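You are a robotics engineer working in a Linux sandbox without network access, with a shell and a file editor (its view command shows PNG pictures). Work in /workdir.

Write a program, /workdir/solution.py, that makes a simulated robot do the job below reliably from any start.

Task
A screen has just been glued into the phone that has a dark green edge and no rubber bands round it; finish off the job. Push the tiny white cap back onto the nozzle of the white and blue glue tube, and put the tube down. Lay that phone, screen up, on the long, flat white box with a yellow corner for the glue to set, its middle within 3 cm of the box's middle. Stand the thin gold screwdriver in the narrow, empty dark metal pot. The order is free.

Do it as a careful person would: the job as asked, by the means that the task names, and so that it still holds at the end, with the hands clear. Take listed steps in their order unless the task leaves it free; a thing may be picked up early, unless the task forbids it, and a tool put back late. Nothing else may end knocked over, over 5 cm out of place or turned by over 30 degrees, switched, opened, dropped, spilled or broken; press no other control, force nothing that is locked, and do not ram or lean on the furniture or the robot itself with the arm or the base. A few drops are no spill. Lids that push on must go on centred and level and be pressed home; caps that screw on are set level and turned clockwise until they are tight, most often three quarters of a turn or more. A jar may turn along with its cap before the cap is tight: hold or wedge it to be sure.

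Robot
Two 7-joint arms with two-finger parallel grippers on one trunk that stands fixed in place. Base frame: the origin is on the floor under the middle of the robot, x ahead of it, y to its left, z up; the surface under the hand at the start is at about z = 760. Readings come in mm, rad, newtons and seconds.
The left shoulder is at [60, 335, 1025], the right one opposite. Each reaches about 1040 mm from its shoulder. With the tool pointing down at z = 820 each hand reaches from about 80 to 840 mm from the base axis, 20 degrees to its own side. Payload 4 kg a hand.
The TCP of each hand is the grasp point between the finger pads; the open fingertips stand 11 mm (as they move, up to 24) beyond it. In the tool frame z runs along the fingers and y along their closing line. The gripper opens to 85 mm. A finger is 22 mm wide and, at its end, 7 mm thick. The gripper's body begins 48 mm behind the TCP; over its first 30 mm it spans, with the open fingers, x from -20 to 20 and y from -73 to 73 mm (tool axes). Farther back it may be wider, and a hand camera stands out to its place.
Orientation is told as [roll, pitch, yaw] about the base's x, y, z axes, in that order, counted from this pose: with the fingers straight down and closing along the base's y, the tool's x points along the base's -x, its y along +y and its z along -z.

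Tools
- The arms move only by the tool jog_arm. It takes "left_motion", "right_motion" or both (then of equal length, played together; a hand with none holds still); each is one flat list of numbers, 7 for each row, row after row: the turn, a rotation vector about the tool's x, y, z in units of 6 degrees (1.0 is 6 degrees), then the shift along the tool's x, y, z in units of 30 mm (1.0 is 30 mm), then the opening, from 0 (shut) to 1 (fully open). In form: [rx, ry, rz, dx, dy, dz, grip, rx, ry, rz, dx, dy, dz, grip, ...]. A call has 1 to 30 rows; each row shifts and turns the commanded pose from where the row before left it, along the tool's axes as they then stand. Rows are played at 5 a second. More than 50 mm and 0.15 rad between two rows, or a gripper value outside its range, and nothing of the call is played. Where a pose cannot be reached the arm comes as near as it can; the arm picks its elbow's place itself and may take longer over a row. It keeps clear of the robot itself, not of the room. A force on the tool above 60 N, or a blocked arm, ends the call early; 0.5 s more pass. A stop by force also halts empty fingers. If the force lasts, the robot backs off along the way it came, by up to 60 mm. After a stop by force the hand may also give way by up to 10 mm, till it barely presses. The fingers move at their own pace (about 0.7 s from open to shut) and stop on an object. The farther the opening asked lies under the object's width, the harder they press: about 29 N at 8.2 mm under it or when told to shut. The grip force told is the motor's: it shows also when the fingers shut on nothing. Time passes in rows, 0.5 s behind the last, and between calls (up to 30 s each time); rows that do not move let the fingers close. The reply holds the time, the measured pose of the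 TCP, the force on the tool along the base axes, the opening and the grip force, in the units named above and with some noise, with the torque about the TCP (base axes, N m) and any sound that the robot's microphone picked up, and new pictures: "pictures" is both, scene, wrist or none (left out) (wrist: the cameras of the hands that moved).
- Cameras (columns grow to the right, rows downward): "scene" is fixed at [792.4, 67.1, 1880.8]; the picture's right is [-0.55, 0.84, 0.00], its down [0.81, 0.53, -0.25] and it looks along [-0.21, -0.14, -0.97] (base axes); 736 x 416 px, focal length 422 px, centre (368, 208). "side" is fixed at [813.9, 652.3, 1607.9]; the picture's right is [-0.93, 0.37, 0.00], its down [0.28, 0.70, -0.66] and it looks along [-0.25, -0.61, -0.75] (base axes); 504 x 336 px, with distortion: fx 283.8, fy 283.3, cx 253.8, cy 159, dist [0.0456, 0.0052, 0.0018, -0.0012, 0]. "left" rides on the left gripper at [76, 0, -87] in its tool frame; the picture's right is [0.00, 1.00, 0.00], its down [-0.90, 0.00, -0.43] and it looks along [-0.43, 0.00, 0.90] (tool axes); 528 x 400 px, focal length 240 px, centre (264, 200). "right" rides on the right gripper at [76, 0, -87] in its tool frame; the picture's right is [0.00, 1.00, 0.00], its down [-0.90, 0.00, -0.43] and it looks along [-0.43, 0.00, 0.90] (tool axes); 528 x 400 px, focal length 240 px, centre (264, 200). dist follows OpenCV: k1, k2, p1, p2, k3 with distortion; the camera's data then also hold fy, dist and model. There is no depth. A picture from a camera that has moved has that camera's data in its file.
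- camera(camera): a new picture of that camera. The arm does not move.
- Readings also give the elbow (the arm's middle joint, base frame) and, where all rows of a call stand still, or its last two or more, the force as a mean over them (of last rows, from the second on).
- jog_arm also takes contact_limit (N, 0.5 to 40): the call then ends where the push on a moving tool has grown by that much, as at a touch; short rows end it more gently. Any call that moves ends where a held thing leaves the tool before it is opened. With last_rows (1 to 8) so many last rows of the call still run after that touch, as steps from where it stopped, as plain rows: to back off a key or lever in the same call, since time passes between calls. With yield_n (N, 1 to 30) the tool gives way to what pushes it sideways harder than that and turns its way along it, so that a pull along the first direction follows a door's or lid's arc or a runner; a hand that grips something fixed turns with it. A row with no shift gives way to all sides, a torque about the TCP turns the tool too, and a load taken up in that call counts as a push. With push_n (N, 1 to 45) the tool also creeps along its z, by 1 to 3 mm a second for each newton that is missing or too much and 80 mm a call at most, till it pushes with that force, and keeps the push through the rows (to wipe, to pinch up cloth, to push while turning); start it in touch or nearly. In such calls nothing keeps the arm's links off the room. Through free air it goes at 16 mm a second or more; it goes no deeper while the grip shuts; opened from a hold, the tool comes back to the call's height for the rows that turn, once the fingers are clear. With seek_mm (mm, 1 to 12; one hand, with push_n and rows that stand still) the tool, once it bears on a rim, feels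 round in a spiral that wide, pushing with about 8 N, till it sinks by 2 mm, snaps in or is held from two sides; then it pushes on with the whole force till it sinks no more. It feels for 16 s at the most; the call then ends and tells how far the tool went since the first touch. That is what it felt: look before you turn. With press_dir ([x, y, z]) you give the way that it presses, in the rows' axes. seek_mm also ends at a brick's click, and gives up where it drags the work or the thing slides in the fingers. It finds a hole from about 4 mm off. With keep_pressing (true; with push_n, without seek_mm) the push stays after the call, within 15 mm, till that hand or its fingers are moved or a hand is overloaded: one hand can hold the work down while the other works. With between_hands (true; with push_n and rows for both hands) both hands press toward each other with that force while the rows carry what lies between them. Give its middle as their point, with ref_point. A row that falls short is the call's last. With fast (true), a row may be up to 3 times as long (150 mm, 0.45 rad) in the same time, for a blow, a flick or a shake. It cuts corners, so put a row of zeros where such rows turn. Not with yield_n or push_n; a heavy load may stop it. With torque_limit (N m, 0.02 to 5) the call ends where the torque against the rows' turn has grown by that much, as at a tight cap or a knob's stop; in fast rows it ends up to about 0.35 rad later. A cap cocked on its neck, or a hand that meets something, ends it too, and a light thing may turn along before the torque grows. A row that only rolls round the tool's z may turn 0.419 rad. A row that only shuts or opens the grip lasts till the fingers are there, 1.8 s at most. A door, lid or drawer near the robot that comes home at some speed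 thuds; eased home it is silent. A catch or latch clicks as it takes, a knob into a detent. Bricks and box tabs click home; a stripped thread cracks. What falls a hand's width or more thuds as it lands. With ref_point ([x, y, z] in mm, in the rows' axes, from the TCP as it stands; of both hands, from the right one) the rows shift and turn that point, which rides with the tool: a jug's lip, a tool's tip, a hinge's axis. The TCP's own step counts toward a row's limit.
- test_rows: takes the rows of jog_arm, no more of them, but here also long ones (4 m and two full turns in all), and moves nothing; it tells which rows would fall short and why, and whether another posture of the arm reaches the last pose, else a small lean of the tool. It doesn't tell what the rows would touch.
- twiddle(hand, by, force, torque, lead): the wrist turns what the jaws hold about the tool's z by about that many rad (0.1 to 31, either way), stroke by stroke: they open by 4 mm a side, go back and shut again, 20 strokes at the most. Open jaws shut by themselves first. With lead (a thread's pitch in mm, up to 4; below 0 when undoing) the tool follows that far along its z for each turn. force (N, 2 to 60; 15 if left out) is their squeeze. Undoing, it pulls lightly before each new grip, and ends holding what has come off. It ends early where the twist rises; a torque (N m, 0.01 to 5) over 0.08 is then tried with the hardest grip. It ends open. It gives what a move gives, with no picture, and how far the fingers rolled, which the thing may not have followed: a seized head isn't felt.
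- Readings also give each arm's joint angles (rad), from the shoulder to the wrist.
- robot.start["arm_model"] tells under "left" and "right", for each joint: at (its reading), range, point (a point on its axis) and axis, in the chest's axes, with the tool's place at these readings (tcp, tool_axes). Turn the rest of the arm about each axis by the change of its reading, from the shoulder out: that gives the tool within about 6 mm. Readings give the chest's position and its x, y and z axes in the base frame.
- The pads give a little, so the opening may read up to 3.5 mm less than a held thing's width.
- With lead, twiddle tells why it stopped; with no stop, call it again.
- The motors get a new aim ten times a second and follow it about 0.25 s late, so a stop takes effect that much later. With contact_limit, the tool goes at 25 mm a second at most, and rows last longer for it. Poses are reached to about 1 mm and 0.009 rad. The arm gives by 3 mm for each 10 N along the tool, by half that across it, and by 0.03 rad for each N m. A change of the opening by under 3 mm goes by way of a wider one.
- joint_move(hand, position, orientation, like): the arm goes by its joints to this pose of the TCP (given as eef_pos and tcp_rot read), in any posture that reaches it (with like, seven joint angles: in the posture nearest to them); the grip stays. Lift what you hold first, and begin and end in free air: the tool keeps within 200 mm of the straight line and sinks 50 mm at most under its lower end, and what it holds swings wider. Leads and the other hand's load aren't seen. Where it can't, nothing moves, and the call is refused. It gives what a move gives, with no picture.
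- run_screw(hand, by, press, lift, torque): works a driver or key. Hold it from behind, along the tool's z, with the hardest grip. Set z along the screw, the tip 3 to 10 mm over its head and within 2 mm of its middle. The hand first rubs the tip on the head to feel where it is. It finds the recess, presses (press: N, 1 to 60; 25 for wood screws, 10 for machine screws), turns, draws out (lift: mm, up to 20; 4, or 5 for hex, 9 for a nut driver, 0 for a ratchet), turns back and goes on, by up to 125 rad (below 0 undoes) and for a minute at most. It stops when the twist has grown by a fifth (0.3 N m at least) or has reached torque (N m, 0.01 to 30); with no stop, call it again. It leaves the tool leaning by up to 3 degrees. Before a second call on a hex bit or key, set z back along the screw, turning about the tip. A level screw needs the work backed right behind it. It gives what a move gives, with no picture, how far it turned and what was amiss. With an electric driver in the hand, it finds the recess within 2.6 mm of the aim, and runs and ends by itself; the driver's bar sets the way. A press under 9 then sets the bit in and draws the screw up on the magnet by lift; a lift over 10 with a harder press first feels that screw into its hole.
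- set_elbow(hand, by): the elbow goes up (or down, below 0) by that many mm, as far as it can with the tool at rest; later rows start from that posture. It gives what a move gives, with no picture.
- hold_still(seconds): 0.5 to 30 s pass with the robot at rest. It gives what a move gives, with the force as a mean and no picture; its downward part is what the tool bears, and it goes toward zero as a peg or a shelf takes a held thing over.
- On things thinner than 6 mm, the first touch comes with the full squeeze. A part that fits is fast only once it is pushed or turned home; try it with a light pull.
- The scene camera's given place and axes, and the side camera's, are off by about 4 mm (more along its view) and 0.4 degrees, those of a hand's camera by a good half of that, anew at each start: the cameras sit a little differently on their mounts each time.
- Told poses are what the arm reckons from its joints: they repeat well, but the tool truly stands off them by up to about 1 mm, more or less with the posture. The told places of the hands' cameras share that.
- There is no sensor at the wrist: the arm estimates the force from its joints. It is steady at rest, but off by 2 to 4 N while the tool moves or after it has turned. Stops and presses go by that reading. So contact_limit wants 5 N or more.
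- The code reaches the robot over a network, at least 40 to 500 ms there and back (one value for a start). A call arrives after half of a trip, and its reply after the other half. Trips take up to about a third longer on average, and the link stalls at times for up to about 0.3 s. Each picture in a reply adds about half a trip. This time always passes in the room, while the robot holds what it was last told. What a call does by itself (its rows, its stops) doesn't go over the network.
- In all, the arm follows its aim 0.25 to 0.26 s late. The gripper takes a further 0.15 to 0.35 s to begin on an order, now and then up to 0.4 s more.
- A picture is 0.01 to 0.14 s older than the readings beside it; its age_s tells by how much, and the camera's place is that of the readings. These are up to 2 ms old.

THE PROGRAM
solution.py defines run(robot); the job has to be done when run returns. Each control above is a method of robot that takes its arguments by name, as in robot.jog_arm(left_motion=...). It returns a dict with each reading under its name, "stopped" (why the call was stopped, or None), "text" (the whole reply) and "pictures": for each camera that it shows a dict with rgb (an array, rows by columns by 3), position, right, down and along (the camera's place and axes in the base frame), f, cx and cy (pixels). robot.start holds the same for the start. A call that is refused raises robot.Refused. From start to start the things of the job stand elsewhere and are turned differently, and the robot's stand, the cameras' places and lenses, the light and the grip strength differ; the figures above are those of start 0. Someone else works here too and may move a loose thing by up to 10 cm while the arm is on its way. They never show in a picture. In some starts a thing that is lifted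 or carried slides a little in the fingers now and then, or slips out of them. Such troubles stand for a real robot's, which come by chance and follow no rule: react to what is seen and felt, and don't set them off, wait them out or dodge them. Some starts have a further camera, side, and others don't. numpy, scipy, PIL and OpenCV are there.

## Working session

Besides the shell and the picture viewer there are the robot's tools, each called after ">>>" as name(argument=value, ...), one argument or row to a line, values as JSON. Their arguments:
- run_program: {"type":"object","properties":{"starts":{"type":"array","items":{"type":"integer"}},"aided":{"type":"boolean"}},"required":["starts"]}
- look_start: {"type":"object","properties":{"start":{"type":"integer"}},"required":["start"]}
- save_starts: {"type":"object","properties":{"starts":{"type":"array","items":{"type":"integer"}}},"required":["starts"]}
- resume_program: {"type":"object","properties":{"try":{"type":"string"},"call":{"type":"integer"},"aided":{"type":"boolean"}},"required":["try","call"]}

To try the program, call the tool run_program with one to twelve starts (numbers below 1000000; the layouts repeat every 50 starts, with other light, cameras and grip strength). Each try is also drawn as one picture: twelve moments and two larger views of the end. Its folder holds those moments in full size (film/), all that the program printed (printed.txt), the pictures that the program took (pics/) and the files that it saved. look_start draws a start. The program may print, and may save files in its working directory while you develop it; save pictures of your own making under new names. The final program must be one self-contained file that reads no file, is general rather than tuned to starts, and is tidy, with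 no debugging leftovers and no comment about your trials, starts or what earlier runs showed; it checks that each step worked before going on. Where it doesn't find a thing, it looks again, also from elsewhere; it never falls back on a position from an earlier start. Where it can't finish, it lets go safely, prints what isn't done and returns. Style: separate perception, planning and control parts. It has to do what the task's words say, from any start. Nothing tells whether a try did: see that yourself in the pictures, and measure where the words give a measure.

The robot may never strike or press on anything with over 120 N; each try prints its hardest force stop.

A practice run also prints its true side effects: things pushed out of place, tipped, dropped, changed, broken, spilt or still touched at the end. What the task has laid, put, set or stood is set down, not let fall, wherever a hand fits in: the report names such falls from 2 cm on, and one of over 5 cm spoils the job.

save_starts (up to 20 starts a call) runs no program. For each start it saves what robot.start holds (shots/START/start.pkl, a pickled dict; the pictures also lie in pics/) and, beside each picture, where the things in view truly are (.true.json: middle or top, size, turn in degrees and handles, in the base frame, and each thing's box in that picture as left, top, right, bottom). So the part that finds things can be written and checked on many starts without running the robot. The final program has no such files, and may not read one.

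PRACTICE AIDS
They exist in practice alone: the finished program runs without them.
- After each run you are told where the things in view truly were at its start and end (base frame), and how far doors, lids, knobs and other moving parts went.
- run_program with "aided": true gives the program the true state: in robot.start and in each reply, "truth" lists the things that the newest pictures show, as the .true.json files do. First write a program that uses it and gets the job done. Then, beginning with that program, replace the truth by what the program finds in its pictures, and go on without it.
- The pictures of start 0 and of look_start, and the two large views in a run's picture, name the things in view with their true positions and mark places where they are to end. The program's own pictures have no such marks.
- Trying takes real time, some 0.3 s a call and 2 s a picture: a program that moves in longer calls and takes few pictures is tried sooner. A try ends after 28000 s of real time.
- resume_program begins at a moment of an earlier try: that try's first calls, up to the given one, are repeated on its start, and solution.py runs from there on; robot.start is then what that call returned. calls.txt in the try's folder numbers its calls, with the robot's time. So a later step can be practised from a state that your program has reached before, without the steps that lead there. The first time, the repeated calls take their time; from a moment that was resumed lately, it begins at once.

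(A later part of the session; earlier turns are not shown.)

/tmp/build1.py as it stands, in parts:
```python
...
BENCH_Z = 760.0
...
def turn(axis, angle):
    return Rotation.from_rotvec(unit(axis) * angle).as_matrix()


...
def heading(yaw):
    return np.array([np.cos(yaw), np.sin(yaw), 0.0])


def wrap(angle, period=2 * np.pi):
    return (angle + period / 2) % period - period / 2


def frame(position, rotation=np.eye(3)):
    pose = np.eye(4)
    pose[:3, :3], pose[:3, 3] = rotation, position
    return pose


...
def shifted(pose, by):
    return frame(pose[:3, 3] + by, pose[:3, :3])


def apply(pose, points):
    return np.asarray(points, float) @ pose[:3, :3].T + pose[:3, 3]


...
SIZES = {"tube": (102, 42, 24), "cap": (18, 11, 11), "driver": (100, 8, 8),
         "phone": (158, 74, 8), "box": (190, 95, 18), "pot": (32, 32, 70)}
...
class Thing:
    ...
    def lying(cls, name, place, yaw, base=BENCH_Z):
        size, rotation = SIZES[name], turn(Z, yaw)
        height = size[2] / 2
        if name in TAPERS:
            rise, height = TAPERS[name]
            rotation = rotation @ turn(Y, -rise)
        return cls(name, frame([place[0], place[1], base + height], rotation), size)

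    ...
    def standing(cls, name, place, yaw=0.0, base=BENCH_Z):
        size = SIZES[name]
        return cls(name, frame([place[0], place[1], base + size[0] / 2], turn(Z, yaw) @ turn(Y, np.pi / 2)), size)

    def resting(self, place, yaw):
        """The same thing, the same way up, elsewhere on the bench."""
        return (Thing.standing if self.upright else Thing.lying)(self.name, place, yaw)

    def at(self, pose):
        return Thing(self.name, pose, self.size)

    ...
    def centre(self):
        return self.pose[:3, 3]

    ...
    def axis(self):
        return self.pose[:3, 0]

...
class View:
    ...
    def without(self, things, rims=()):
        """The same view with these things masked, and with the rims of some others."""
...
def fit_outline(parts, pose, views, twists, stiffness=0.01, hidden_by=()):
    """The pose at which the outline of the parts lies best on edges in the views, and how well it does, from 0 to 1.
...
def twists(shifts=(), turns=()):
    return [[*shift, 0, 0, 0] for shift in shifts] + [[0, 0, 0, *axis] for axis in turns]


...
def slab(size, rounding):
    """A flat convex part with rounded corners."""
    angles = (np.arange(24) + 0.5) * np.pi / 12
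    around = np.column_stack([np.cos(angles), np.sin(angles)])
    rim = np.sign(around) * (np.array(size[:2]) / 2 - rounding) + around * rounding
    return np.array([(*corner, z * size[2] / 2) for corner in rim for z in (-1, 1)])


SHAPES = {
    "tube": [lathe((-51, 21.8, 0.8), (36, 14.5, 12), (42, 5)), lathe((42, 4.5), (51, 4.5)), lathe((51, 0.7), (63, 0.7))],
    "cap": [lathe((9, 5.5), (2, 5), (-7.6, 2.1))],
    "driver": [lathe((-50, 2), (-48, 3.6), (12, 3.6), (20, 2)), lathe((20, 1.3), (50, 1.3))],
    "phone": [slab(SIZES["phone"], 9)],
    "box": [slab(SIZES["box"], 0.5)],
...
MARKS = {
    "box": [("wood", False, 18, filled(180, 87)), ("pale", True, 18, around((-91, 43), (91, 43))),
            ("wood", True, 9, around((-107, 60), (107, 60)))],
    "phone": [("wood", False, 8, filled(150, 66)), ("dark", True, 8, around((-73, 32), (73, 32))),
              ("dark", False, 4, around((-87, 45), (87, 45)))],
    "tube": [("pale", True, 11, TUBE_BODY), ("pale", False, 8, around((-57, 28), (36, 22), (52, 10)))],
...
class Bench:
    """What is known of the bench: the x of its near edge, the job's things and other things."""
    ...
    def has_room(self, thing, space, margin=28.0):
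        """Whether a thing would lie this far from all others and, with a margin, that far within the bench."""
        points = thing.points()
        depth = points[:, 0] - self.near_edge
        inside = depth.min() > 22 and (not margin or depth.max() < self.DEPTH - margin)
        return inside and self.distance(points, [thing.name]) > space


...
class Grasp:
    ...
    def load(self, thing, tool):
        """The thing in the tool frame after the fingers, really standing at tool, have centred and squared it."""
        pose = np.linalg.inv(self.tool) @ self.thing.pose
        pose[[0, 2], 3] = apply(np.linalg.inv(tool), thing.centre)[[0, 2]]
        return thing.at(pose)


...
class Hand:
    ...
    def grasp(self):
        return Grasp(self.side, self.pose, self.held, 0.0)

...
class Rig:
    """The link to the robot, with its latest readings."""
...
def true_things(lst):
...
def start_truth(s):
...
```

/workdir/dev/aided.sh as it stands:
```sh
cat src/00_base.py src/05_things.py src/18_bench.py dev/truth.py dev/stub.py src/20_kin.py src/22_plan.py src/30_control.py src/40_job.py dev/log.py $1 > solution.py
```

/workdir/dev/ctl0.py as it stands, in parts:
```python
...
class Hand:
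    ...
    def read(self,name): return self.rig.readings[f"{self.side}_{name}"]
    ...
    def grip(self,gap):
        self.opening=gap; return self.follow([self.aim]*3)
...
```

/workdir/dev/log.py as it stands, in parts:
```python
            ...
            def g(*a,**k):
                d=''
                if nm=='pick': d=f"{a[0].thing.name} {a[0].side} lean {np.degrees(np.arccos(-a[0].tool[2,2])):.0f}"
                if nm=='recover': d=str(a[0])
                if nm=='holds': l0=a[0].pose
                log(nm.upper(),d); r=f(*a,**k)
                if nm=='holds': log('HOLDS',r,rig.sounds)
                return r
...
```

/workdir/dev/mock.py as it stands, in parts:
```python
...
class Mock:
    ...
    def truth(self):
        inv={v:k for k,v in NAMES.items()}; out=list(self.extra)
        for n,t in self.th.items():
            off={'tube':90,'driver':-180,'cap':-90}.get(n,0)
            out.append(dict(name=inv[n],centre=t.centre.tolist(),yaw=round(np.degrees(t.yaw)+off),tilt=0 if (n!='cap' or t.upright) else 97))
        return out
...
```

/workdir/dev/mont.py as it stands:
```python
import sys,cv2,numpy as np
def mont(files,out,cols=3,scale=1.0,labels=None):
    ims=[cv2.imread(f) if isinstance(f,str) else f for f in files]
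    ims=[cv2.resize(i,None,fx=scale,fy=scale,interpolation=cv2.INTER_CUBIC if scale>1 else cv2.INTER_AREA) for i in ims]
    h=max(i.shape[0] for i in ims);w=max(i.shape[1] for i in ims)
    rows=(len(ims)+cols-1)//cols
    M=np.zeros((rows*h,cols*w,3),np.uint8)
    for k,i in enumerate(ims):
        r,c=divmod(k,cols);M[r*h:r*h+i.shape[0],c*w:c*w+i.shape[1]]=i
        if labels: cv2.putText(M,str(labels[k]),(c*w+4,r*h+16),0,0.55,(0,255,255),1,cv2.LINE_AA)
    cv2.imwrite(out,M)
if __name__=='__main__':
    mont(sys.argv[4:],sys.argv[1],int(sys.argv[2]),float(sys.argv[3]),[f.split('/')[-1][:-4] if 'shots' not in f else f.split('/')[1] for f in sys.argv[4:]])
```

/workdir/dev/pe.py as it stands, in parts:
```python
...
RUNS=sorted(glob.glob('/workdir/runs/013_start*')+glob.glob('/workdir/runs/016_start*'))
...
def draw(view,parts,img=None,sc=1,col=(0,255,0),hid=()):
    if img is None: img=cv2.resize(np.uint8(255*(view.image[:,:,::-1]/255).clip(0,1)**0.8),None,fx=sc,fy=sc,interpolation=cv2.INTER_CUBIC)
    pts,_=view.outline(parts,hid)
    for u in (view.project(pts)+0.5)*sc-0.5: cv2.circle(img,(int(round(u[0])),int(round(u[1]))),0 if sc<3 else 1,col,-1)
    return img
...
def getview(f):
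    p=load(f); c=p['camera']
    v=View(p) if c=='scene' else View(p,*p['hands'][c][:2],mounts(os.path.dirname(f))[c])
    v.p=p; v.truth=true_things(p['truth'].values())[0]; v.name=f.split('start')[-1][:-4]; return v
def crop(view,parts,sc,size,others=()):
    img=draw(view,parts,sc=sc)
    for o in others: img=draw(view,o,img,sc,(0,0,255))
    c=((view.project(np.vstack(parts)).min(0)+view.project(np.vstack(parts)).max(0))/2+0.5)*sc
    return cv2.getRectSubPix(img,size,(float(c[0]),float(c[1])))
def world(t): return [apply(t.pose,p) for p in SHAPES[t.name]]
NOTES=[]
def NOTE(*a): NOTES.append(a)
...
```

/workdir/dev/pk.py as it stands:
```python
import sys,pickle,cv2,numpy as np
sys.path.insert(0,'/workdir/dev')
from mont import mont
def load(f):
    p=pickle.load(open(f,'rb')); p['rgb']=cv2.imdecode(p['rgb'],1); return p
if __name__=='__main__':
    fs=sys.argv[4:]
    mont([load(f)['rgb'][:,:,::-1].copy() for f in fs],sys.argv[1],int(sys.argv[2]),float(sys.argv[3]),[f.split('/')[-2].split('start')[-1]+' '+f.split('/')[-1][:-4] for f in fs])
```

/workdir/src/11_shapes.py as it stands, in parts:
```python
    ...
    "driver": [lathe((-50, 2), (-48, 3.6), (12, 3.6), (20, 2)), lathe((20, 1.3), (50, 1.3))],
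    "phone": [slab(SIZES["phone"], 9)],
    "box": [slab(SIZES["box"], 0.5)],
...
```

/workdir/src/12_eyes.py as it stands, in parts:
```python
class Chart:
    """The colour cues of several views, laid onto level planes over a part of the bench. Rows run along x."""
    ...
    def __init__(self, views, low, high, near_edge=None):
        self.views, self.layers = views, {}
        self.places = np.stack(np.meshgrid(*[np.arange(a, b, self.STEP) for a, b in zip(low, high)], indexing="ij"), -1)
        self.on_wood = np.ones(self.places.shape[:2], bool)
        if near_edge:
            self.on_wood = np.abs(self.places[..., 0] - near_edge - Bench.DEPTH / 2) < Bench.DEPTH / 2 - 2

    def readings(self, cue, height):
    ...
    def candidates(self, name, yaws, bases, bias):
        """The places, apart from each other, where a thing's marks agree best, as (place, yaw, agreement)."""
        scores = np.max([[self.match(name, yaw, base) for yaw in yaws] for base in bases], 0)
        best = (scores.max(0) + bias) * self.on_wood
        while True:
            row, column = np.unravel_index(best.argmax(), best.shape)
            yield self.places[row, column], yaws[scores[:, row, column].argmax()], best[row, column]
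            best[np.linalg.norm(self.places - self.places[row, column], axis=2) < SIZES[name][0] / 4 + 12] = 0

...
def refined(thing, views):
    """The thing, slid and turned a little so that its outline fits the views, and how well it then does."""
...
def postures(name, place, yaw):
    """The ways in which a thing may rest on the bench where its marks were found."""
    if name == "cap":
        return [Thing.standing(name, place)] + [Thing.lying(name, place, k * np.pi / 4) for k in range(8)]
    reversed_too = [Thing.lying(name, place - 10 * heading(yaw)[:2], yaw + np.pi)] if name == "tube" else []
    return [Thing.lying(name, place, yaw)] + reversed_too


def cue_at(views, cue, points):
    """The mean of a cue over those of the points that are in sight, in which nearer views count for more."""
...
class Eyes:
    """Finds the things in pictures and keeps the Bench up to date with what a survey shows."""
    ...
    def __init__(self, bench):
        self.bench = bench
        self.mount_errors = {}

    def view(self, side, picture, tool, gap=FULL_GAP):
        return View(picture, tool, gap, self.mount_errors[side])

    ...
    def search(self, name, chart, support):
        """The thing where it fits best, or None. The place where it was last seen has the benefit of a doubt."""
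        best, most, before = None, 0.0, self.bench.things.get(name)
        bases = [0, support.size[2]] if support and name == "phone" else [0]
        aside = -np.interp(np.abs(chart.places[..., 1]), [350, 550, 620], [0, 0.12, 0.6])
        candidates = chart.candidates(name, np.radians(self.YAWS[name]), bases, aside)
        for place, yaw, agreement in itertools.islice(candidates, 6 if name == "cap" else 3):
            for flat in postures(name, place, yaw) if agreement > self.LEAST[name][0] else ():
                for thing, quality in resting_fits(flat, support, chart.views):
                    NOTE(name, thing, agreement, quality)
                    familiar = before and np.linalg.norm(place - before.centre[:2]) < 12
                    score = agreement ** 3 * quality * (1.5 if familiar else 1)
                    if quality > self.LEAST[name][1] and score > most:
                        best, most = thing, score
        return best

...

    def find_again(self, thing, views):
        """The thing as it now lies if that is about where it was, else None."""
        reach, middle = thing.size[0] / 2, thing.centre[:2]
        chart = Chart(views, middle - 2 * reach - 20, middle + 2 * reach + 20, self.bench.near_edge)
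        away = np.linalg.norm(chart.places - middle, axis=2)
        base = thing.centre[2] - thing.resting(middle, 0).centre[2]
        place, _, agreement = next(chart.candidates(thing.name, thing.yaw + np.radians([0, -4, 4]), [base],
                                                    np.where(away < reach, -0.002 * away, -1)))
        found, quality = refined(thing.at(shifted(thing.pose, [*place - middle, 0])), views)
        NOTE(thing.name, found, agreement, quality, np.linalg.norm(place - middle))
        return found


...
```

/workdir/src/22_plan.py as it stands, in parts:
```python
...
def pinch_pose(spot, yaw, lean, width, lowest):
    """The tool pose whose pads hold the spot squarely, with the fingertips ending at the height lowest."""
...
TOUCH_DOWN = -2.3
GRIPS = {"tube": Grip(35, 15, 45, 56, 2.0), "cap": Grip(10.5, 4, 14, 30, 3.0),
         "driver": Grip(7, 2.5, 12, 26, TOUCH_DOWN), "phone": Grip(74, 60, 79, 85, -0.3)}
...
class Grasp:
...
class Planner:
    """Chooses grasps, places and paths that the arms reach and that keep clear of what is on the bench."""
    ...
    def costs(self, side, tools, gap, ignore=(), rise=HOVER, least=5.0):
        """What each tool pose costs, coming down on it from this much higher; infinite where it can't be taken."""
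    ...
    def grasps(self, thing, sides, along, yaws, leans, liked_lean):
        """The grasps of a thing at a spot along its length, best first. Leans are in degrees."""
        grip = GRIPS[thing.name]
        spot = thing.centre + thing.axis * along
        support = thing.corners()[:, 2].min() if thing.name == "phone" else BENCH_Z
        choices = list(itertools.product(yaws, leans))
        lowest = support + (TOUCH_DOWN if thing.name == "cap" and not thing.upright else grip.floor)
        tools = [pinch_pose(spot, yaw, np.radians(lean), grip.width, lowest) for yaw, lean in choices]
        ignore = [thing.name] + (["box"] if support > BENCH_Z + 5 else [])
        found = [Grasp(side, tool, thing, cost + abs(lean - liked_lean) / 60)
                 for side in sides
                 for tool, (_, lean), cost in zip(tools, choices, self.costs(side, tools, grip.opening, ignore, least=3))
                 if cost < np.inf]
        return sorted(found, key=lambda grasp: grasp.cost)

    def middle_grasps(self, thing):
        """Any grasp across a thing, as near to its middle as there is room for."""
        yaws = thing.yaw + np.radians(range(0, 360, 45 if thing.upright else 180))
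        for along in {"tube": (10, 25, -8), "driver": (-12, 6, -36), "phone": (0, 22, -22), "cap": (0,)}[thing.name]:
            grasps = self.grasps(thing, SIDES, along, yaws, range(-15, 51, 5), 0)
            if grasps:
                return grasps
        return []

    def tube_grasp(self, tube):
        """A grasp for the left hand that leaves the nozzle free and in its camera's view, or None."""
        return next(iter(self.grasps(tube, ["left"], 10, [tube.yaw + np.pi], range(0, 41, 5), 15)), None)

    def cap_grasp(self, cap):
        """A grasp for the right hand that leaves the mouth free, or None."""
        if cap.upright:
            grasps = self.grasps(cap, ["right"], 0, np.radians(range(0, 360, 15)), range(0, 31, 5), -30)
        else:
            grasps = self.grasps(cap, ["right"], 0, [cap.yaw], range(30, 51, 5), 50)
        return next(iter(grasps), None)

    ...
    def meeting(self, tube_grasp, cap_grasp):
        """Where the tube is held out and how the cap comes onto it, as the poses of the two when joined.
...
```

View /tmp/m.png

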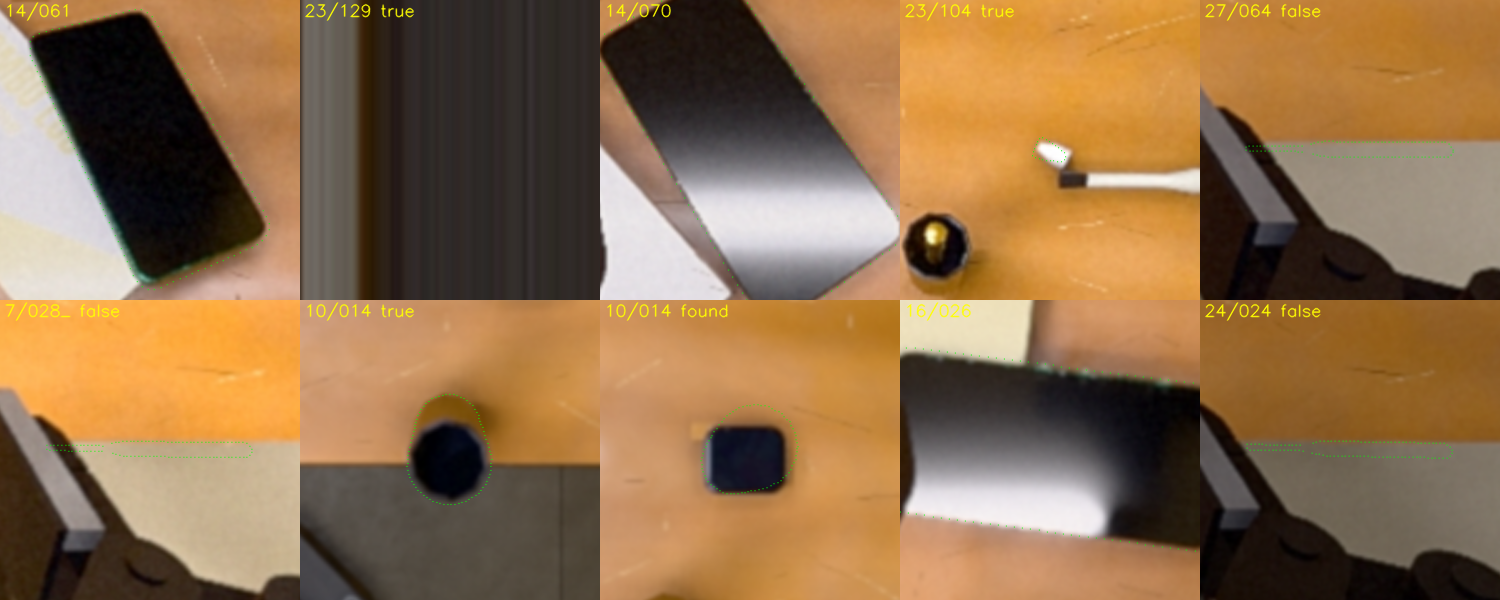

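```bash
cd /workdir; python3 - <<'E'
p='src/12_eyes.py'; s=open(p).read()
# candidates stay a margin inside the bench
s=s.replace('''        self.on_wood = np.ones(self.places.shape[:2], bool)
        if near_edge:
            self.on_wood = np.abs(self.places[..., 0] - near_edge - Bench.DEPTH / 2) < Bench.DEPTH / 2 - 2
''','''        self.inset = np.full(self.places.shape[:2], np.inf)
        if near_edge:
            self.inset = Bench.DEPTH / 2 - np.abs(self.places[..., 0] - near_edge - Bench.DEPTH / 2)
        self.on_wood = self.inset > 2
''')
s=s.replace("best = (scores.max(0) + bias) * self.on_wood","best = (scores.max(0) + bias) * (self.on_wood & (self.inset > (14 if name == \"pot\" else 6)))")
s=s.replace('''        self.mount_errors = {}

''','''        self.mount_errors = {}
        self.misses = []

''',1)
s=s.replace('''                    score = agreement ** 3 * quality * (1.5 if familiar else 1)
''','''                    score = agreement ** 3 * quality * (0.6 if self.was_missed(thing) else 1.5 if familiar else 1)
''')
i=s.index('    def find_again(self, thing, views):')
s=s[:i]+'''    def was_missed(self, thing):
        """Whether a close look has once failed to find the thing at this place."""
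        return any(miss.name == thing.name and np.linalg.norm(miss.centre - thing.centre) < 15 for miss in self.misses)

    def find_again(self, thing, view):
        """The thing as it now lies if a close look shows it about where it was, else None."""
        reach, middle = thing.size[0] / 2, thing.centre[:2]
        chart = Chart([view], middle - 2 * reach - 20, middle + 2 * reach + 20, self.bench.near_edge)
        away = np.linalg.norm(chart.places - middle, axis=2)
        base = thing.centre[2] - thing.resting(middle, 0).centre[2]
        place, _, agreement = next(chart.candidates(thing.name, thing.yaw + np.radians([0, -4, 4]), [base],
                                                    np.where(away < reach, -0.002 * away, -1)))
        if np.linalg.norm(place - middle) > 12 or agreement < self.LEAST[thing.name][0]:
            NOTE(thing.name, thing, agreement, 0, np.linalg.norm(place - middle))
            self.misses.append(thing)
            return None
        guesses = {1.15: [thing, thing.at(shifted(thing.pose, [*place - middle, 0]))]}
        if thing.name == "cap":
            guesses[1.0] = [other.at(shifted(other.pose, Z * base)) for other in postures("cap", place, 0)]
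        fits = [(quality * trust, found) for trust in guesses
                for found, quality in (refined(guess, [view]) for guess in guesses[trust])]
        quality, found = max(fits, key=lambda fit: fit[0])
        NOTE(thing.name, found, agreement, quality, np.linalg.norm(place - middle), fits)
        return found

    def is_still_there(self, thing, view):
        """Whether the pot or the box, of which little is in sight, shows where it was.

        A survey that has found it there again after such a doubt has the last word.
        """
        cue, _, height, points = MARKS[thing.name][1]
        points = np.insert(points, 2, height - thing.size[2] / 2, 1)
        if thing.name == "pot":
            points = np.vstack([points + Z * up for up in (0, 12, 24, 32)])
        NOTE(thing.name, thing, cue_at([view], cue, apply(thing.pose, points)), refined(thing, [view])[1], 0)
        if cue_at([view], cue, apply(thing.pose, points)) > 0.55 or self.was_missed(thing):
            return True
        self.misses.append(thing)
        return False


def find_held(thing, view):
    """A held thing as it now sits in the fingers, which keep it centred while it may slide and turn between them."""
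    x, y, z = view.tool[:3, :3].T
    pivot = frame(apply(view.tool, [0, 0, 15]), thing.pose[:3, :3])
    offset = np.linalg.inv(pivot) @ thing.pose
    ways = twists([5 * x, 5 * z, 2 * y], [0.08 * y] + ([0.08 * z] if thing.name == "tube" else []))
    pose, quality = fit_outline([apply(offset, part) for part in SHAPES[thing.name]], pivot, [view], ways)
    NOTE(thing.name, thing, quality)
    return thing.at(shifted(pose, y * (y @ (pivot - pose)[:3, 3])) @ offset)
'''
open(p,'w').write(s)
E
cat > dev/tc.py <<'E'
"""close-up test: tc.py names"""
exec(open('/workdir/dev/pe.py').read())
np.set_printoptions(precision=2,suppress=True,linewidth=200); rng=np.random.default_rng(0)
for name in sys.argv[1].split(','):
    rows=[];N=[];FA=[];none=[];ratio=[]
    for r in RUNS:
        for f in sorted(glob.glob(f'{r}/*_check{name}_*.pkl')):
            v=getview(f); t=v.truth[name]; b=Bench(v.p['near_edge']-8)
            if name not in v.p['bench'] or np.linalg.norm(v.p['bench'][name][:3,3]-t.centre)>8 or (name=='cap' and not t.upright): continue
            ld=v.p['hands'][v.p['camera']][2]
            if ld: v=v.without([Thing(ld[0],v.tool@ld[1],SIZES[ld[0]])])
            def test(sh,dy):
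                eyes=Eyes(b); g=t.at(frame(t.centre+sh,turn(Z,dy)@t.pose[:3,:3])); NOTES.clear(); ok=(eyes.is_still_there if name in('pot','box') else eyes.find_again)(g,v); return bool(ok),NOTES[-1]
            ok,(_,fd,a,q,aw,*fits)=test([*rng.normal(0,1.5,2),0],rng.normal(0,0.025))
            if not ok: none.append((v.name[:6],round(float(a),2),round(float(aw),1)))
            if name=='cap' and ok: ratio.append((round(max(q for q,t in fits[0] if t.upright)/max(q for q,t in fits[0] if not t.upright),2),v.name[:6]))
            d=fd.centre-t.centre; rows.append([d@heading(t.yaw),d@heading(t.yaw+np.pi/2),np.degrees(wrap(fd.yaw-t.yaw)),a,q,aw]); N.append(v.name[:6])
            for sh in (heading(t.yaw)*50*rng.choice([-1,1]),heading(rng.uniform(0,7))*75):
                ok,n=test(sh,0); FA.append((ok,round(float(n[2]),2)))
    R=np.array(rows); N=np.array(N)
    print(name,len(R),'err mean',R[:,:3].mean(0),'sd',R[:,:3].std(0),'NONE',none,sorted(ratio)[:6])
    for k,lab,sg in((0,'along',-1),(1,'across',-1),(2,'yaw',-1),(3,'agree',1),(4,'qual',1)):
        o=np.argsort(sg*np.abs(R[:,k]))[:4]; print('  ',lab,R[o,k],N[o],'med',np.median(R[:,k]).round(2))
    print('   moved but accepted:',sum(o for o,_ in FA),'of',len(FA),sorted(a for o,a in FA if o)[-12:])
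E
export OMP_NUM_THREADS=1 OPENBLAS_NUM_THREADS=1; python3 dev/tc.py cap,pot,box > /tmp/o1 2>&1 & python3 dev/tc.py tube,driver,phone > /tmp/o2 2>&1; wait; cat /tmp/o1 /tmp/o2
```

```text
cap 50 err mean [-0.11  0.18  0.14] sd [0.36 0.42 1.41] NONE [] [(np.float64(1.18), '10/024'), (np.float64(1.2), '17/012'), (np.float64(1.22), '12/012'), (np.float64(1.23), '10/012'), (np.float64(1.25), '8/010_'), (np.float64(1.26), '15/010')]
   along [-0.98 -0.79 -0.75 -0.72] ['7/009_' '2/012_' '4/009_' '17/012'] med -0.02
   across [1.04 0.97 0.93 0.89] ['20/011' '20/012' '10/011' '9/009_'] med 0.17
   yaw [ 2.87  2.81 -2.77 -2.72] ['5/010_' '27/009' '19/012' '16/011'] med 0.1
   agree [0.95 0.96 0.97 0.97] ['21/010' '17/012' '19/012' '4/010_'] med 0.98
   qual [0.18 0.19 0.2  0.2 ] ['20/012' '17/012' '21/010' '21/009'] med 0.28
   moved but accepted: 0 of 100 []
pot 72 err mean [ 0.   -0.11  0.06] sd [1.47 1.64 1.49] NONE [] []
   along [-5.32  4.82  2.68  2.64] ['27/047' '19/024' '13/024' '8/038_'] med -0.03
   across [-4.4   4.21 -3.34  2.93] ['21/020' '23/060' '19/024' '5/020_'] med -0.04
   yaw [-3.59  3.36  3.03  2.86] ['19/020' '15/018' '12/020' '17/018'] med 0.03
   agree [0.91 0.95 0.95 0.96] ['8/038_' '7/018_' '10/030' '20/020'] med 1.0
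   qual [0.17 0.17 0.18 0.18] ['5/018_' '20/022' '16/018' '5/020_'] med 0.32
   moved but accepted: 28 of 144 [0.9, 0.91, 0.92, 0.92, 0.93, 0.94, 0.94, 0.96, 1.0, 1.0, 1.0, 1.0]
box 22 err mean [ 0.02 -0.34  0.05] sd [1.4  1.48 1.02] NONE [('21/034', 0.43, 0.0)] []
   along [-2.98 -2.21  2.19  2.04] ['6/042_' '23/094' '34/036' '13/037'] med 0.19
   across [-3.23  2.84  2.53 -2.4 ] ['12/038' '22/027' '2/034_' '8/047_'] med -0.4
   yaw [ 2.23 -1.96  1.78 -1.48] ['18/027' '10/039' '20/029' '9/027_'] med 0.13
   agree [0.43 0.57 0.74 0.79] ['21/034' '12/038' '9/027_' '15/032'] med 0.99
   qual [0.25 0.26 0.28 0.29] ['5/034_' '13/037' '9/027_' '27/059'] med 0.39
   moved but accepted: 3 of 44 [0.61, 0.69, 0.95]
tube 84 err mean [-0.64 -0.12  0.24] sd [0.81 0.55 0.74] NONE [] []
   along [-2.54 -2.47 -2.14 -1.92] ['27/021' '27/020' '27/061' '9/007_'] med -0.72
   across [-1.6  -1.47 -1.24  1.11] ['27/060' '27/061' '22/009' '23/137'] med -0.07
   yaw [-1.5  -1.46  1.35  1.32] ['27/072' '27/021' '8/053_' '23/018'] med 0.53
   agree [0.77 0.8  0.81 0.82] ['23/019' '23/018' '23/042' '23/041'] med 0.94
   qual [0.42 0.43 0.44 0.44] ['17/010' '20/010' '17/009' '18/010'] med 0.48
   moved but accepted: 0 of 168 []
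driver 78 err mean [-0.02 -0.    0.14] sd [1.56 0.99 0.75] NONE [] []
   along [ 4.22 -4.12  3.51  3.49] ['4/014_' '11/015' '14/014' '4/015_'] med -0.03
   across [ 3.25  3.04 -2.06  1.93] ['18/016' '18/017' '21/016' '13/016'] med -0.07
   yaw [ 2.1  -1.86  1.79  1.76] ['5/017_' '23/054' '5/016_' '15/014'] med 0.09
   agree [0.6  0.6  0.61 0.63] ['13/018' '12/019' '27/042' '20/019'] med 0.79
   qual [0.22 0.23 0.23 0.26] ['22/016' '9/014_' '9/015_' '22/017'] med 0.33
   moved but accepted: 0 of 156 []
phone 63 err mean [0.   0.35 0.03] sd [1.62 1.61 0.37] NONE [] []
   along [ 4.39  4.12  3.97 -3.73] ['12/027' '12/035' '12/036' '5/031_'] med -0.06
   across [ 4.84  4.53 -3.32 -3.29] ['16/034' '16/033' '12/036' '12/027'] med -0.06
   yaw [-1.44 -1.09  0.88  0.77] ['14/069' '14/068' '4/023_' '27/056'] med 0.06
   agree [0.77 0.78 0.79 0.8 ] ['14/059' '9/024_' '14/060' '34/033'] med 0.9
   qual [0.32 0.33 0.34 0.34] ['16/033' '16/034' '14/060' '12/027'] med 0.43
   moved but accepted: 5 of 126 [0.78, 0.84, 0.84, 0.86, 0.86]
```

```bash
cd /workdir; cat > /tmp/a.py <<'E'
exec(open('/workdir/dev/pe.py').read())
np.set_printoptions(precision=2,suppress=True,linewidth=200); rng=np.random.default_rng(0)
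ims=[];N=[]
for r in RUNS:
    for f in sorted(glob.glob(f'{r}/*_checkcap_*.pkl')):
        v=getview(f); t=v.truth['cap']
        if t.upright: continue
        eyes=Eyes(Bench(v.p['near_edge']-8)); fd=eyes.find_again(Thing.standing('cap',t.centre),v)
        if fd is None: print(v.name,'none',NOTES[-1][2:]); continue
        fits=NOTES[-1][5]; q=NOTES[-1][3]
        print(v.name,(fd.centre-t.centre).round(1),fd.upright,round(np.degrees(fd.yaw)),round(q,2),'standing',round(max(q for q,t in fits if t.upright),2),'reverse',round(max(q for q,t in fits if not t.upright and t.axis@fd.axis<0.5),2))
        ims.append(crop(v,world(fd),5,(200,200))); N.append(v.name[:6])
for s,k in(('12','027'),('12','036'),('5','031')):
    f=glob.glob([r for r in RUNS if r.endswith('start'+s)][0]+f'/{k}_*')[0]; v=getview(f); t=v.truth['phone']
    fd=Eyes(Bench(v.p['near_edge']-8)).find_again(t,v); print(s,k,t.centre,fd.centre)
    cv2.imwrite(f'/tmp/p{s}{k}.png',draw(v,world(t),draw(v,world(fd)),1,(0,0,255)))
mont(ims,'/tmp/m.png',8,1,N)
a=cv2.imread('/tmp/m.png'); b=np.hstack([cv2.imread(f) for f in('/tmp/p12027.png','/tmp/p12036.png','/tmp/p5031.png')])
b=np.pad(b,((0,0),(0,max(0,a.shape[1]-b.shape[1])),(0,0))); cv2.imwrite('/tmp/m.png',np.vstack([a,b]))
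E
python3 /tmp/a.py
```

```text
23/020_checkcap_right [ 0.8 -0.6 -0.3] False 151 0.5 standing 0.38 reverse 0.36
23/021_checkcap_right [ 0.6 -0.7 -0.3] False 150 0.46 standing 0.26 reverse 0.32
23/043_checkcap_right [-0.1 -0.9 -0.3] False 152 0.5 standing 0.31 reverse 0.35
23/044_checkcap_right [ 0.  -0.7 -0.3] False 150 0.45 standing 0.25 reverse 0.31
23/111_checkcap_right [-0.7  0.6 -0.3] False -120 0.5 standing 0.34 reverse 0.36
23/112_checkcap_right [-0.9  0.9 -0.3] False -118 0.48 standing 0.36 reverse 0.33
23/115_checkcap_right [-0.4  0.8 -0.3] False -135 0.44 standing 0.37 reverse 0.28
23/116_checkcap_right [-0.6  1.  -0.3] False -134 0.38 standing 0.32 reverse 0.26
27/018_checkcap_right [ 0.8  1.2 -0.3] False 62 0.45 standing 0.36 reverse 0.32
27/019_checkcap_right [ 1.   1.4 -0.3] False 61 0.35 standing 0.27 reverse 0.23
27/022_checkcap_right [ 0.6 -0.5 -0.3] False -135 0.41 standing 0.35 reverse 0.27
27/032_checkcap_right [ 0.5 -0.4 -0.3] False -134 0.36 standing 0.32 reverse 0.24
27/033_checkcap_right [ 0.8 -0.4 -0.3] False -136 0.34 standing 0.31 reverse 0.23
8/018_checkcap_right [-0.5  0.4 -0.3] False 87 0.35 standing 0.2 reverse 0.28
8/019_checkcap_right [-0.6  0.2 -0.3] False 85 0.25 standing 0.14 reverse 0.23
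8/027_checkcap_left [-1.  -1.1 -0.3] False 89 0.46 standing 0.26 reverse 0.34
8/028_checkcap_left [-0.6 -0.8 -0.3] False 90 0.38 standing 0.19 reverse 0.3
8/050_checkcap_right [ 1.3  0.5 -0.3] False 89 0.35 standing 0.26 reverse 0.25
8/051_checkcap_right [ 1.1  0.3 -0.3] False 85 0.29 standing 0.24 reverse 0.24
8/054_checkcap_right [-0.3  1.  -0.3] False -135 0.4 standing 0.33 reverse 0.27
8/064_checkcap_right [-0.   1.3 -0.3] False -135 0.42 standing 0.34 reverse 0.29
8/065_checkcap_right [ 0.1  1.  -0.3] False -135 0.43 standing 0.32 reverse 0.28
8/073_checkcap_left [ 0.  -1.3 -0.3] False -140 0.36 standing 0.23 reverse 0.29
8/074_checkcap_left [ 0.3 -1.4 -0.3] False -140 0.32 standing 0.19 reverse 0.27
12 027 [692. -37. 764.] [688.8 -41.4 764. ]
12 036 [692. -37. 764.] [688.59 -40.82 764.  ]
5 031 [820. -55. 764.] [820.25 -50.98 764.  ]
```

View /tmp/m.png

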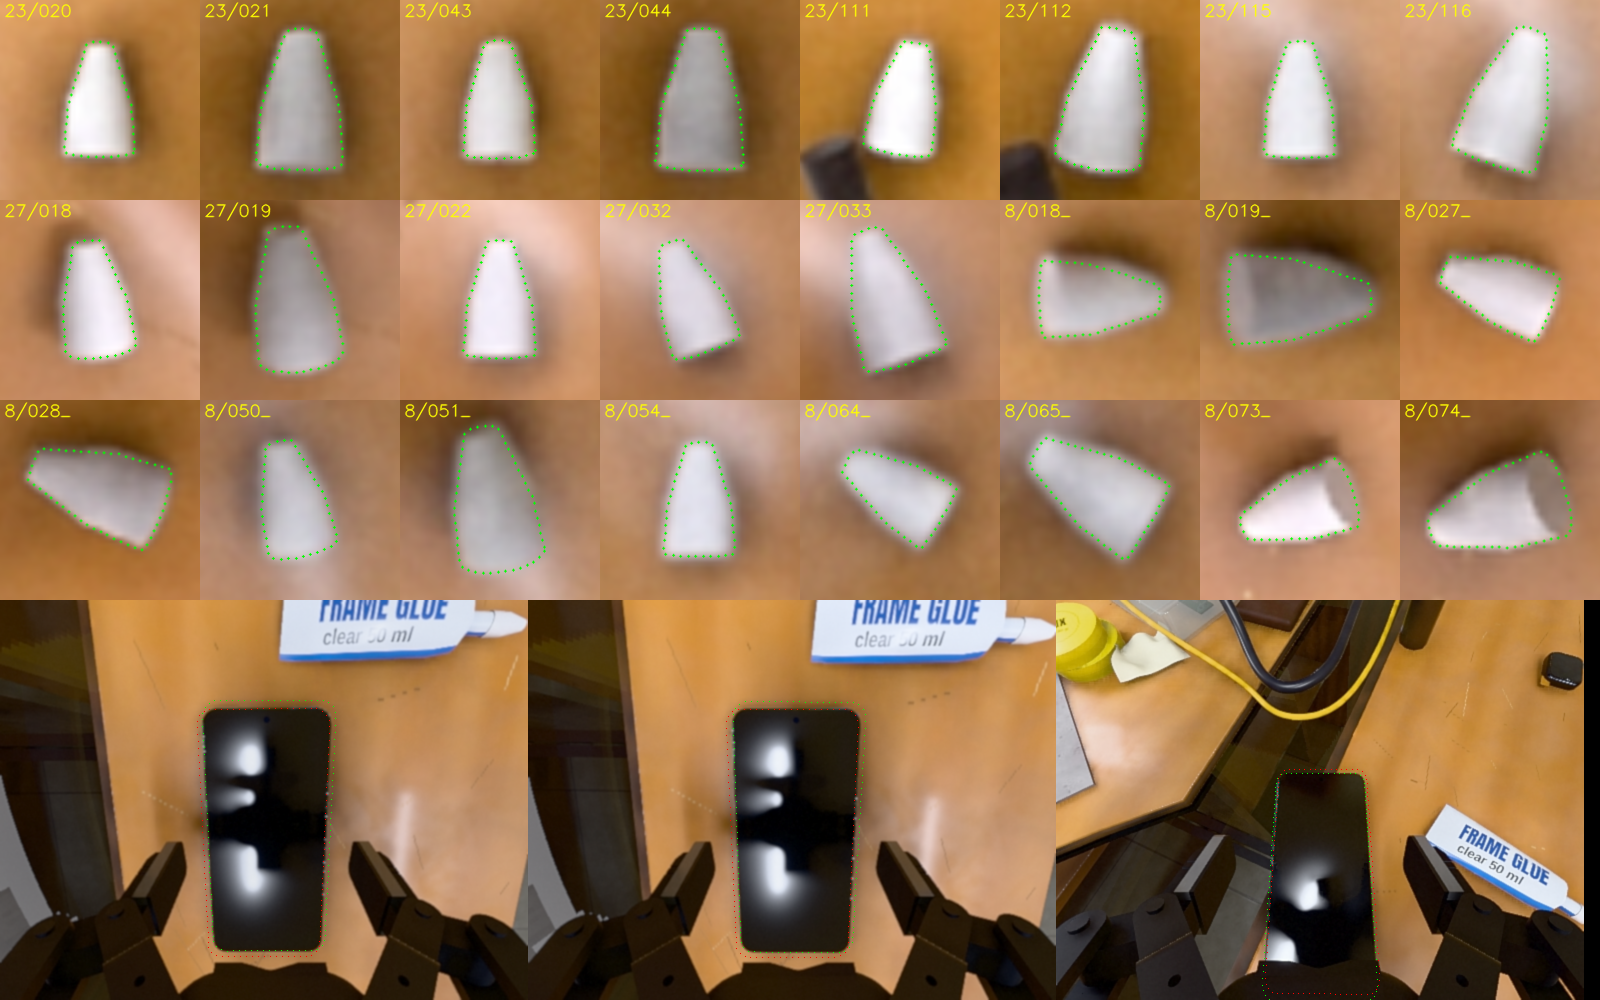

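```bash
cd /workdir; cat > /tmp/a.py <<'E'
import json,glob,collections
S=collections.defaultdict(lambda:collections.defaultdict(set))
for s in range(35):
    for f in glob.glob(f'/workdir/shots/{s}/pics/*.true.json'):
        for t in json.load(open(f))['things']: S[t['name']][tuple(t.get('size',()))].add(s)
for n in S: print(n,{k:(len(v) if len(v)>12 else sorted(v)) for k,v in S[n].items()})
E
python3 /tmp/a.py; grep -h "gap" runs/016_start12/log.txt | grep phone | head -5 | cut -c1-200;  grep -h "gap" runs/016_start13/log.txt | grep phone | head -3 | cut -c1-200
```

```text
glue tube {(42.0, 24.0, 102.0): 35}
green phone {(158.0, 74.0, 8.0): 35}
screen box {(190.0, 95.0, 18.0): 35}
pentalobe screwdriver {(100.0, 7.0, 8.0): 35}
steel pot {(32.0, 32.0, 70.0): 35}
glue cap {(11.0, 11.0, 18.0): 23}
watch display {(40.0, 34.0, 9.0): 20}
  210 l jog_ [691.7 -36.7 812.9] gap 0.8 F [0.9, -0.1, 0.5] q [ 0.3  1.2 -0.5  0.6  0.3  1.2  1. ]  [phone [-9. -0. 34.] y-89.0 t0] stopped in row 7 (left hand): the held thing left the tool; the comm
  262 l jog_ [691.8 -36.1 812.5] gap 74.1 F [0.3, 1.0, -1.5] q [ 0.3  1.2 -0.4  0.6  0.1  1.2  1.1]  [phone [-1. -0. -0.] y-89.0 t0]
  266 l jog_ [708.3 284.  822.8] gap 74.1 F [0.8, 0.9, -1.4] q [-0.2  1.  -0.4  1.1  0.1  1.   1.1]  [phone [-1. -1.  0.] y-63.0 t0]
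  267 l jog_ [708.2 283.9 807.3] gap 74.1 F [-0.8, 0.5, -0.9] q [-0.2  1.  -0.4  1.1  0.1  0.9  1.1]  [phone [-1.  0. -1.] y-63.0 t0]
  270 l jog_ [708.9 283.8 795.5] gap 74.1 F [1.0, -0.9, 0.8] q [-0.2  1.  -0.4  1.2  0.1  0.9  1.1]  [phone [-1. -0. -0.] y-63.0 t0]
  248 l jog_ [695.6   1.6 812.7] gap 73.9 F [0.0, 0.0, -3.2] q [ 0.1  1.2 -0.8  0.8  0.4  1.2  1. ]  [phone [ 0.  1. -0.] y-91.0 t0]
  253 l jog_ [831.6 407.6 824.4] gap 73.9 F [1.4, 2.8, -0.3] q [-0.   1.1 -0.1  0.7  0.3  1.  -0.7]  [phone [-1.  0. -0.] y33.0 t0]
  255 l jog_ [831.3 408.  808.4] gap 73.9 F [0.4, 1.3, -1.2] q [-0.1  1.2 -0.1  0.7  0.3  1.  -0.7]  [phone [-1. -0. -0.] y33.0 t0]
```

```bash
cd /workdir; cat > /tmp/a.py <<'E'
exec(open('/workdir/dev/pe.py').read())
np.set_printoptions(precision=2,suppress=True,linewidth=200); rng=np.random.default_rng(0)
D=[]
for r in RUNS:
    for f in sorted(glob.glob(f'{r}/*_checkphone_*.pkl'))[-2:]:
        v=getview(f); t=v.truth['phone']
        if np.linalg.norm(v.p['bench']['phone'][:3,3]-t.centre)<5 and t.centre[2]<765: D.append((v,t))
print(len(D))
for size,rd in (((158,74,8),9),((158,74,2),9),((157,73,2),10),((156,72,4),10),((157,72,2),11),((156,72,0.2),11)):
    SHAPES['phone']=[slab(size,rd)]; o=[]
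    for v,t in D:
        a=heading(t.yaw); b=np.cross(Z,a)
        pose,q=fit_outline(SHAPES['phone'],t.pose,[v],twists([6*a,6*b,8*Z],[0.03*Z]))
        f2,q2=refined(t,[v]); o.append([(pose[:3,3]-t.centre)[2],q,(f2.centre-t.centre)@a,(f2.centre-t.centre)@b,q2])
    print(size,rd,np.mean(o,0),np.std(o,0),np.abs(o).max(0))
v,t=[d for d in D if d[0].name.startswith('12/')][0]
SHAPES['phone']=[slab((158,74,8),9)]
cv2.imwrite('/tmp/m.png',crop(v,world(t),4,(700,1100)))
E
python3 /tmp/a.py
```

```text
44
(158, 74, 8) 9 [-3.45  0.49 -0.33  0.36  0.4 ] [1.48 0.07 1.44 1.42 0.07] [6.53 0.62 3.96 3.48 0.6 ]
(158, 74, 2) 9 [-0.55  0.49 -0.    0.1   0.47] [1.52 0.07 1.82 1.39 0.06] [3.07 0.62 5.76 3.   0.56]
(157, 73, 2) 10 [ 1.29  0.5   0.05 -0.06  0.45] [1.33 0.07 2.19 1.34 0.06] [4.   0.63 5.76 2.76 0.57]
(156, 72, 4) 10 [ 2.1   0.5   0.21 -0.1   0.43] [1.05 0.07 2.16 1.41 0.07] [4.53 0.64 5.4  3.6  0.56]
(157, 72, 2) 11 [ 2.96  0.49  0.15 -0.35  0.39] [1.11 0.07 2.32 1.35 0.06] [5.47 0.62 6.   2.4  0.52]
(156, 72, 0.2) 11 [ 4.1   0.5   0.25 -0.45  0.36] [1.16 0.07 3.2  1.54 0.05] [6.4  0.63 6.6  4.44 0.47]
```

View /tmp/m.png

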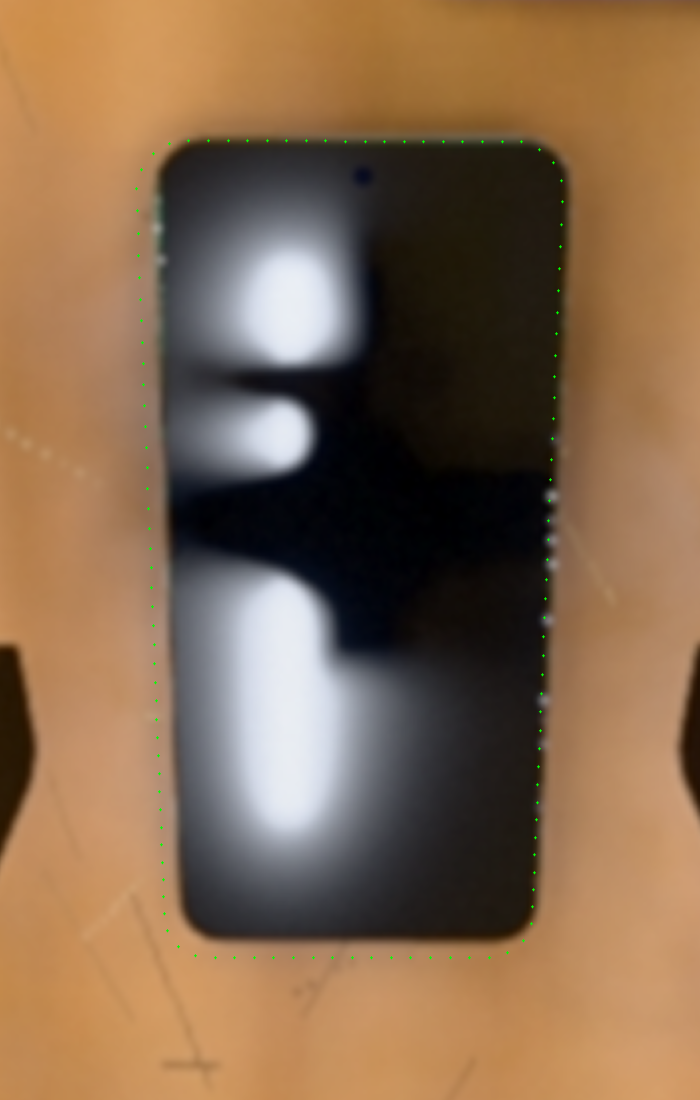

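```bash
cd /workdir; cp -r src /tmp/src_0500; python3 - <<'E'
p='src/11_shapes.py'; s=open(p).read()
s=s.replace('"phone": [slab(SIZES["phone"], 9)]','"phone": [slab((*SIZES["phone"][:2], 2), 9)]')
open(p,'w').write(s)

p='src/22_plan.py'; s=open(p).read()
old=s[s.index('        grip = GRIPS[thing.name]\n        spot ='):s.index('    def middle_grasps')]
new='''        grip, flat = GRIPS[thing.name], thing.resting(thing.centre, thing.yaw)
        floor = TOUCH_DOWN if thing.name == "cap" and not thing.upright else grip.floor
        choices = list(itertools.product(yaws, leans))
        tools = [thing.pose @ np.linalg.inv(flat.pose)
                 @ pinch_pose(flat.centre + flat.axis * along, yaw, np.radians(lean), grip.width, BENCH_Z + floor)
                 for yaw, lean in choices]
        # The fingertips may come right down on what a raised thing lies on.
        probes = [shifted(tool, Z * (4.5 - floor) * thing.raised) for tool in tools]
        found = [Grasp(side, tool, thing, cost + abs(lean - liked_lean) / 60) for side in sides
                 for tool, (_, lean), cost in zip(tools, choices, self.costs(side, probes, grip.opening, [thing.name], least=3))
                 if cost < np.inf]
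        return sorted(found, key=lambda grasp: grasp.cost)

'''
s=s.replace(old,new)
s=s.replace('"phone": (0, 22, -22)','"phone": (0, 22, -22, 40, -40)')
open(p,'w').write(s)
E
cat > /tmp/a.py <<'E'
exec(open('/workdir/dev/pe.py').read())
class R: pass
def planner(s):
    r=R(); r.start=pickle.load(open(f'/workdir/shots/{s}/start.pkl','rb')); lst,o=start_truth(s); th,cl=true_things(lst)
    return Planner(Rig(r).kinematics,Bench(519+o[0],th,cl))
rng=np.random.default_rng(int(sys.argv[1]))
for s in rng.permutation(35)[:10]:
    P=planner(s); b=P.bench; tg=P.tube_grasp(b['tube']); home=b['cap']; out=''
    lean=lambda g: round(np.degrees(np.arccos(-g.tool[2,2])))
    for k in range(8):
        while True:
            cap=Thing.lying('cap',home.centre+rng.normal(0,55,3)+[0,50,0],rng.uniform(0,7))
            if b.has_room(cap,5,10): break
        b.things['cap']=cap; g=P.cap_grasp(cap); t0=time.time()
        if not g: out+=' nograsp'+('' if P.middle_grasps(cap) else '!'); continue
        try: tube,_=P.meeting(tg,g); out+=f' ok{lean(g)}({tube[1,3]:.0f},{tube[2,3]:.0f})'
        except Trouble: out+=f' FAIL{lean(g)}[{np.degrees(cap.yaw):.0f},{cap.centre[1]:.0f};{time.time()-t0:.0f}s]'
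    print(s,b.near_edge,'tube lean',lean(tg),out)
E
export OMP_NUM_THREADS=1 OPENBLAS_NUM_THREADS=1; python3 /tmp/a.py 0 > /tmp/o1 2>&1 & python3 /tmp/a.py 1 > /tmp/o2 2>&1; wait; cat /tmp/o1 /tmp/o2
```

```text
4 569.0 tube lean 15  nograsp ok40(26,854) nograsp! nograsp! nograsp nograsp FAIL30[120,-54;3s] nograsp!
33 569.0 tube lean 15  ok50(86,854) nograsp! FAIL30[-75,-121;2s] ok45(86,854) ok50(26,854) nograsp! FAIL30[-114,-139;3s] FAIL30[-56,-132;3s]
30 619.0 tube lean 20  nograsp! nograsp nograsp nograsp! nograsp! nograsp nograsp nograsp!
2 619.0 tube lean 30  ok40(26,854) ok40(26,854) nograsp! ok50(26,854) nograsp nograsp nograsp ok45(26,854)
3 569.0 tube lean 20  FAIL35[29,-238;5s] nograsp! ok50(26,854) FAIL30[-106,-198;3s] ok40(-34,854) ok40(-34,854) nograsp! FAIL30[-47,-171;3s]
21 619.0 tube lean 35  FAIL35[35,-189;3s] nograsp! nograsp ok45(26,854) nograsp! ok45(26,854) ok45(86,854) FAIL40[38,-212;3s]
26 519.0 tube lean 20  nograsp ok45(26,854) nograsp FAIL35[-29,-269;6s] nograsp nograsp nograsp! ok40(86,854)
20 519.0 tube lean 15  ok40(26,854) nograsp! nograsp! FAIL30[-73,-161;4s] ok40(26,854) nograsp! FAIL30[93,-98;6s] FAIL30[33,-143;5s]
11 569.0 tube lean 20  ok45(26,854) ok40(86,854) ok40(26,854) nograsp! ok40(26,854) ok40(26,854) nograsp! ok40(26,854)
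1 519.0 tube lean 15  ok40(86,854) nograsp! FAIL30[-75,-154;3s] ok45(86,854) FAIL30[77,-169;6s] ok50(26,854) ok40(26,854) nograsp!
6 519.0 tube lean 20  nograsp FAIL30[8,-221;5s] FAIL35[25,-228;6s] ok40(26,854) nograsp nograsp nograsp nograsp
0 519.0 tube lean 15  ok40(26,854) ok35(26,854) ok35(26,854) nograsp! nograsp FAIL30[52,-111;4s] nograsp nograsp!
9 569.0 tube lean 20  nograsp FAIL30[-55,-172;3s] nograsp FAIL35[53,-210;5s] nograsp nograsp nograsp! nograsp
7 519.0 tube lean 15  nograsp nograsp nograsp nograsp! FAIL30[-89,-163;3s] nograsp ok50(26,854) nograsp
34 619.0 tube lean 30  ok45(26,854) ok50(26,854) ok45(26,854) ok40(26,854) ok50(26,854) nograsp ok40(26,854) ok45(26,854)
3 569.0 tube lean 20  FAIL30[45,-285;5s] ok45(26,854) ok45(26,854) nograsp ok40(-34,854) ok45(26,854) nograsp nograsp!
23 619.0 tube lean 30  nograsp FAIL30[-61,-179;2s] ok40(26,854) nograsp nograsp! ok40(26,854) ok50(26,854) nograsp
16 619.0 tube lean 20  nograsp nograsp ok40(26,854) nograsp! nograsp nograsp! nograsp nograsp
20 519.0 tube lean 15  nograsp! nograsp! ok35(26,854) FAIL30[128,-216;6s] ok40(26,854) nograsp! ok40(26,854) ok35(26,854)
17 569.0 tube lean 20  nograsp nograsp! nograsp! ok50(26,854) FAIL30[28,-192;5s] nograsp nograsp! nograsp
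```

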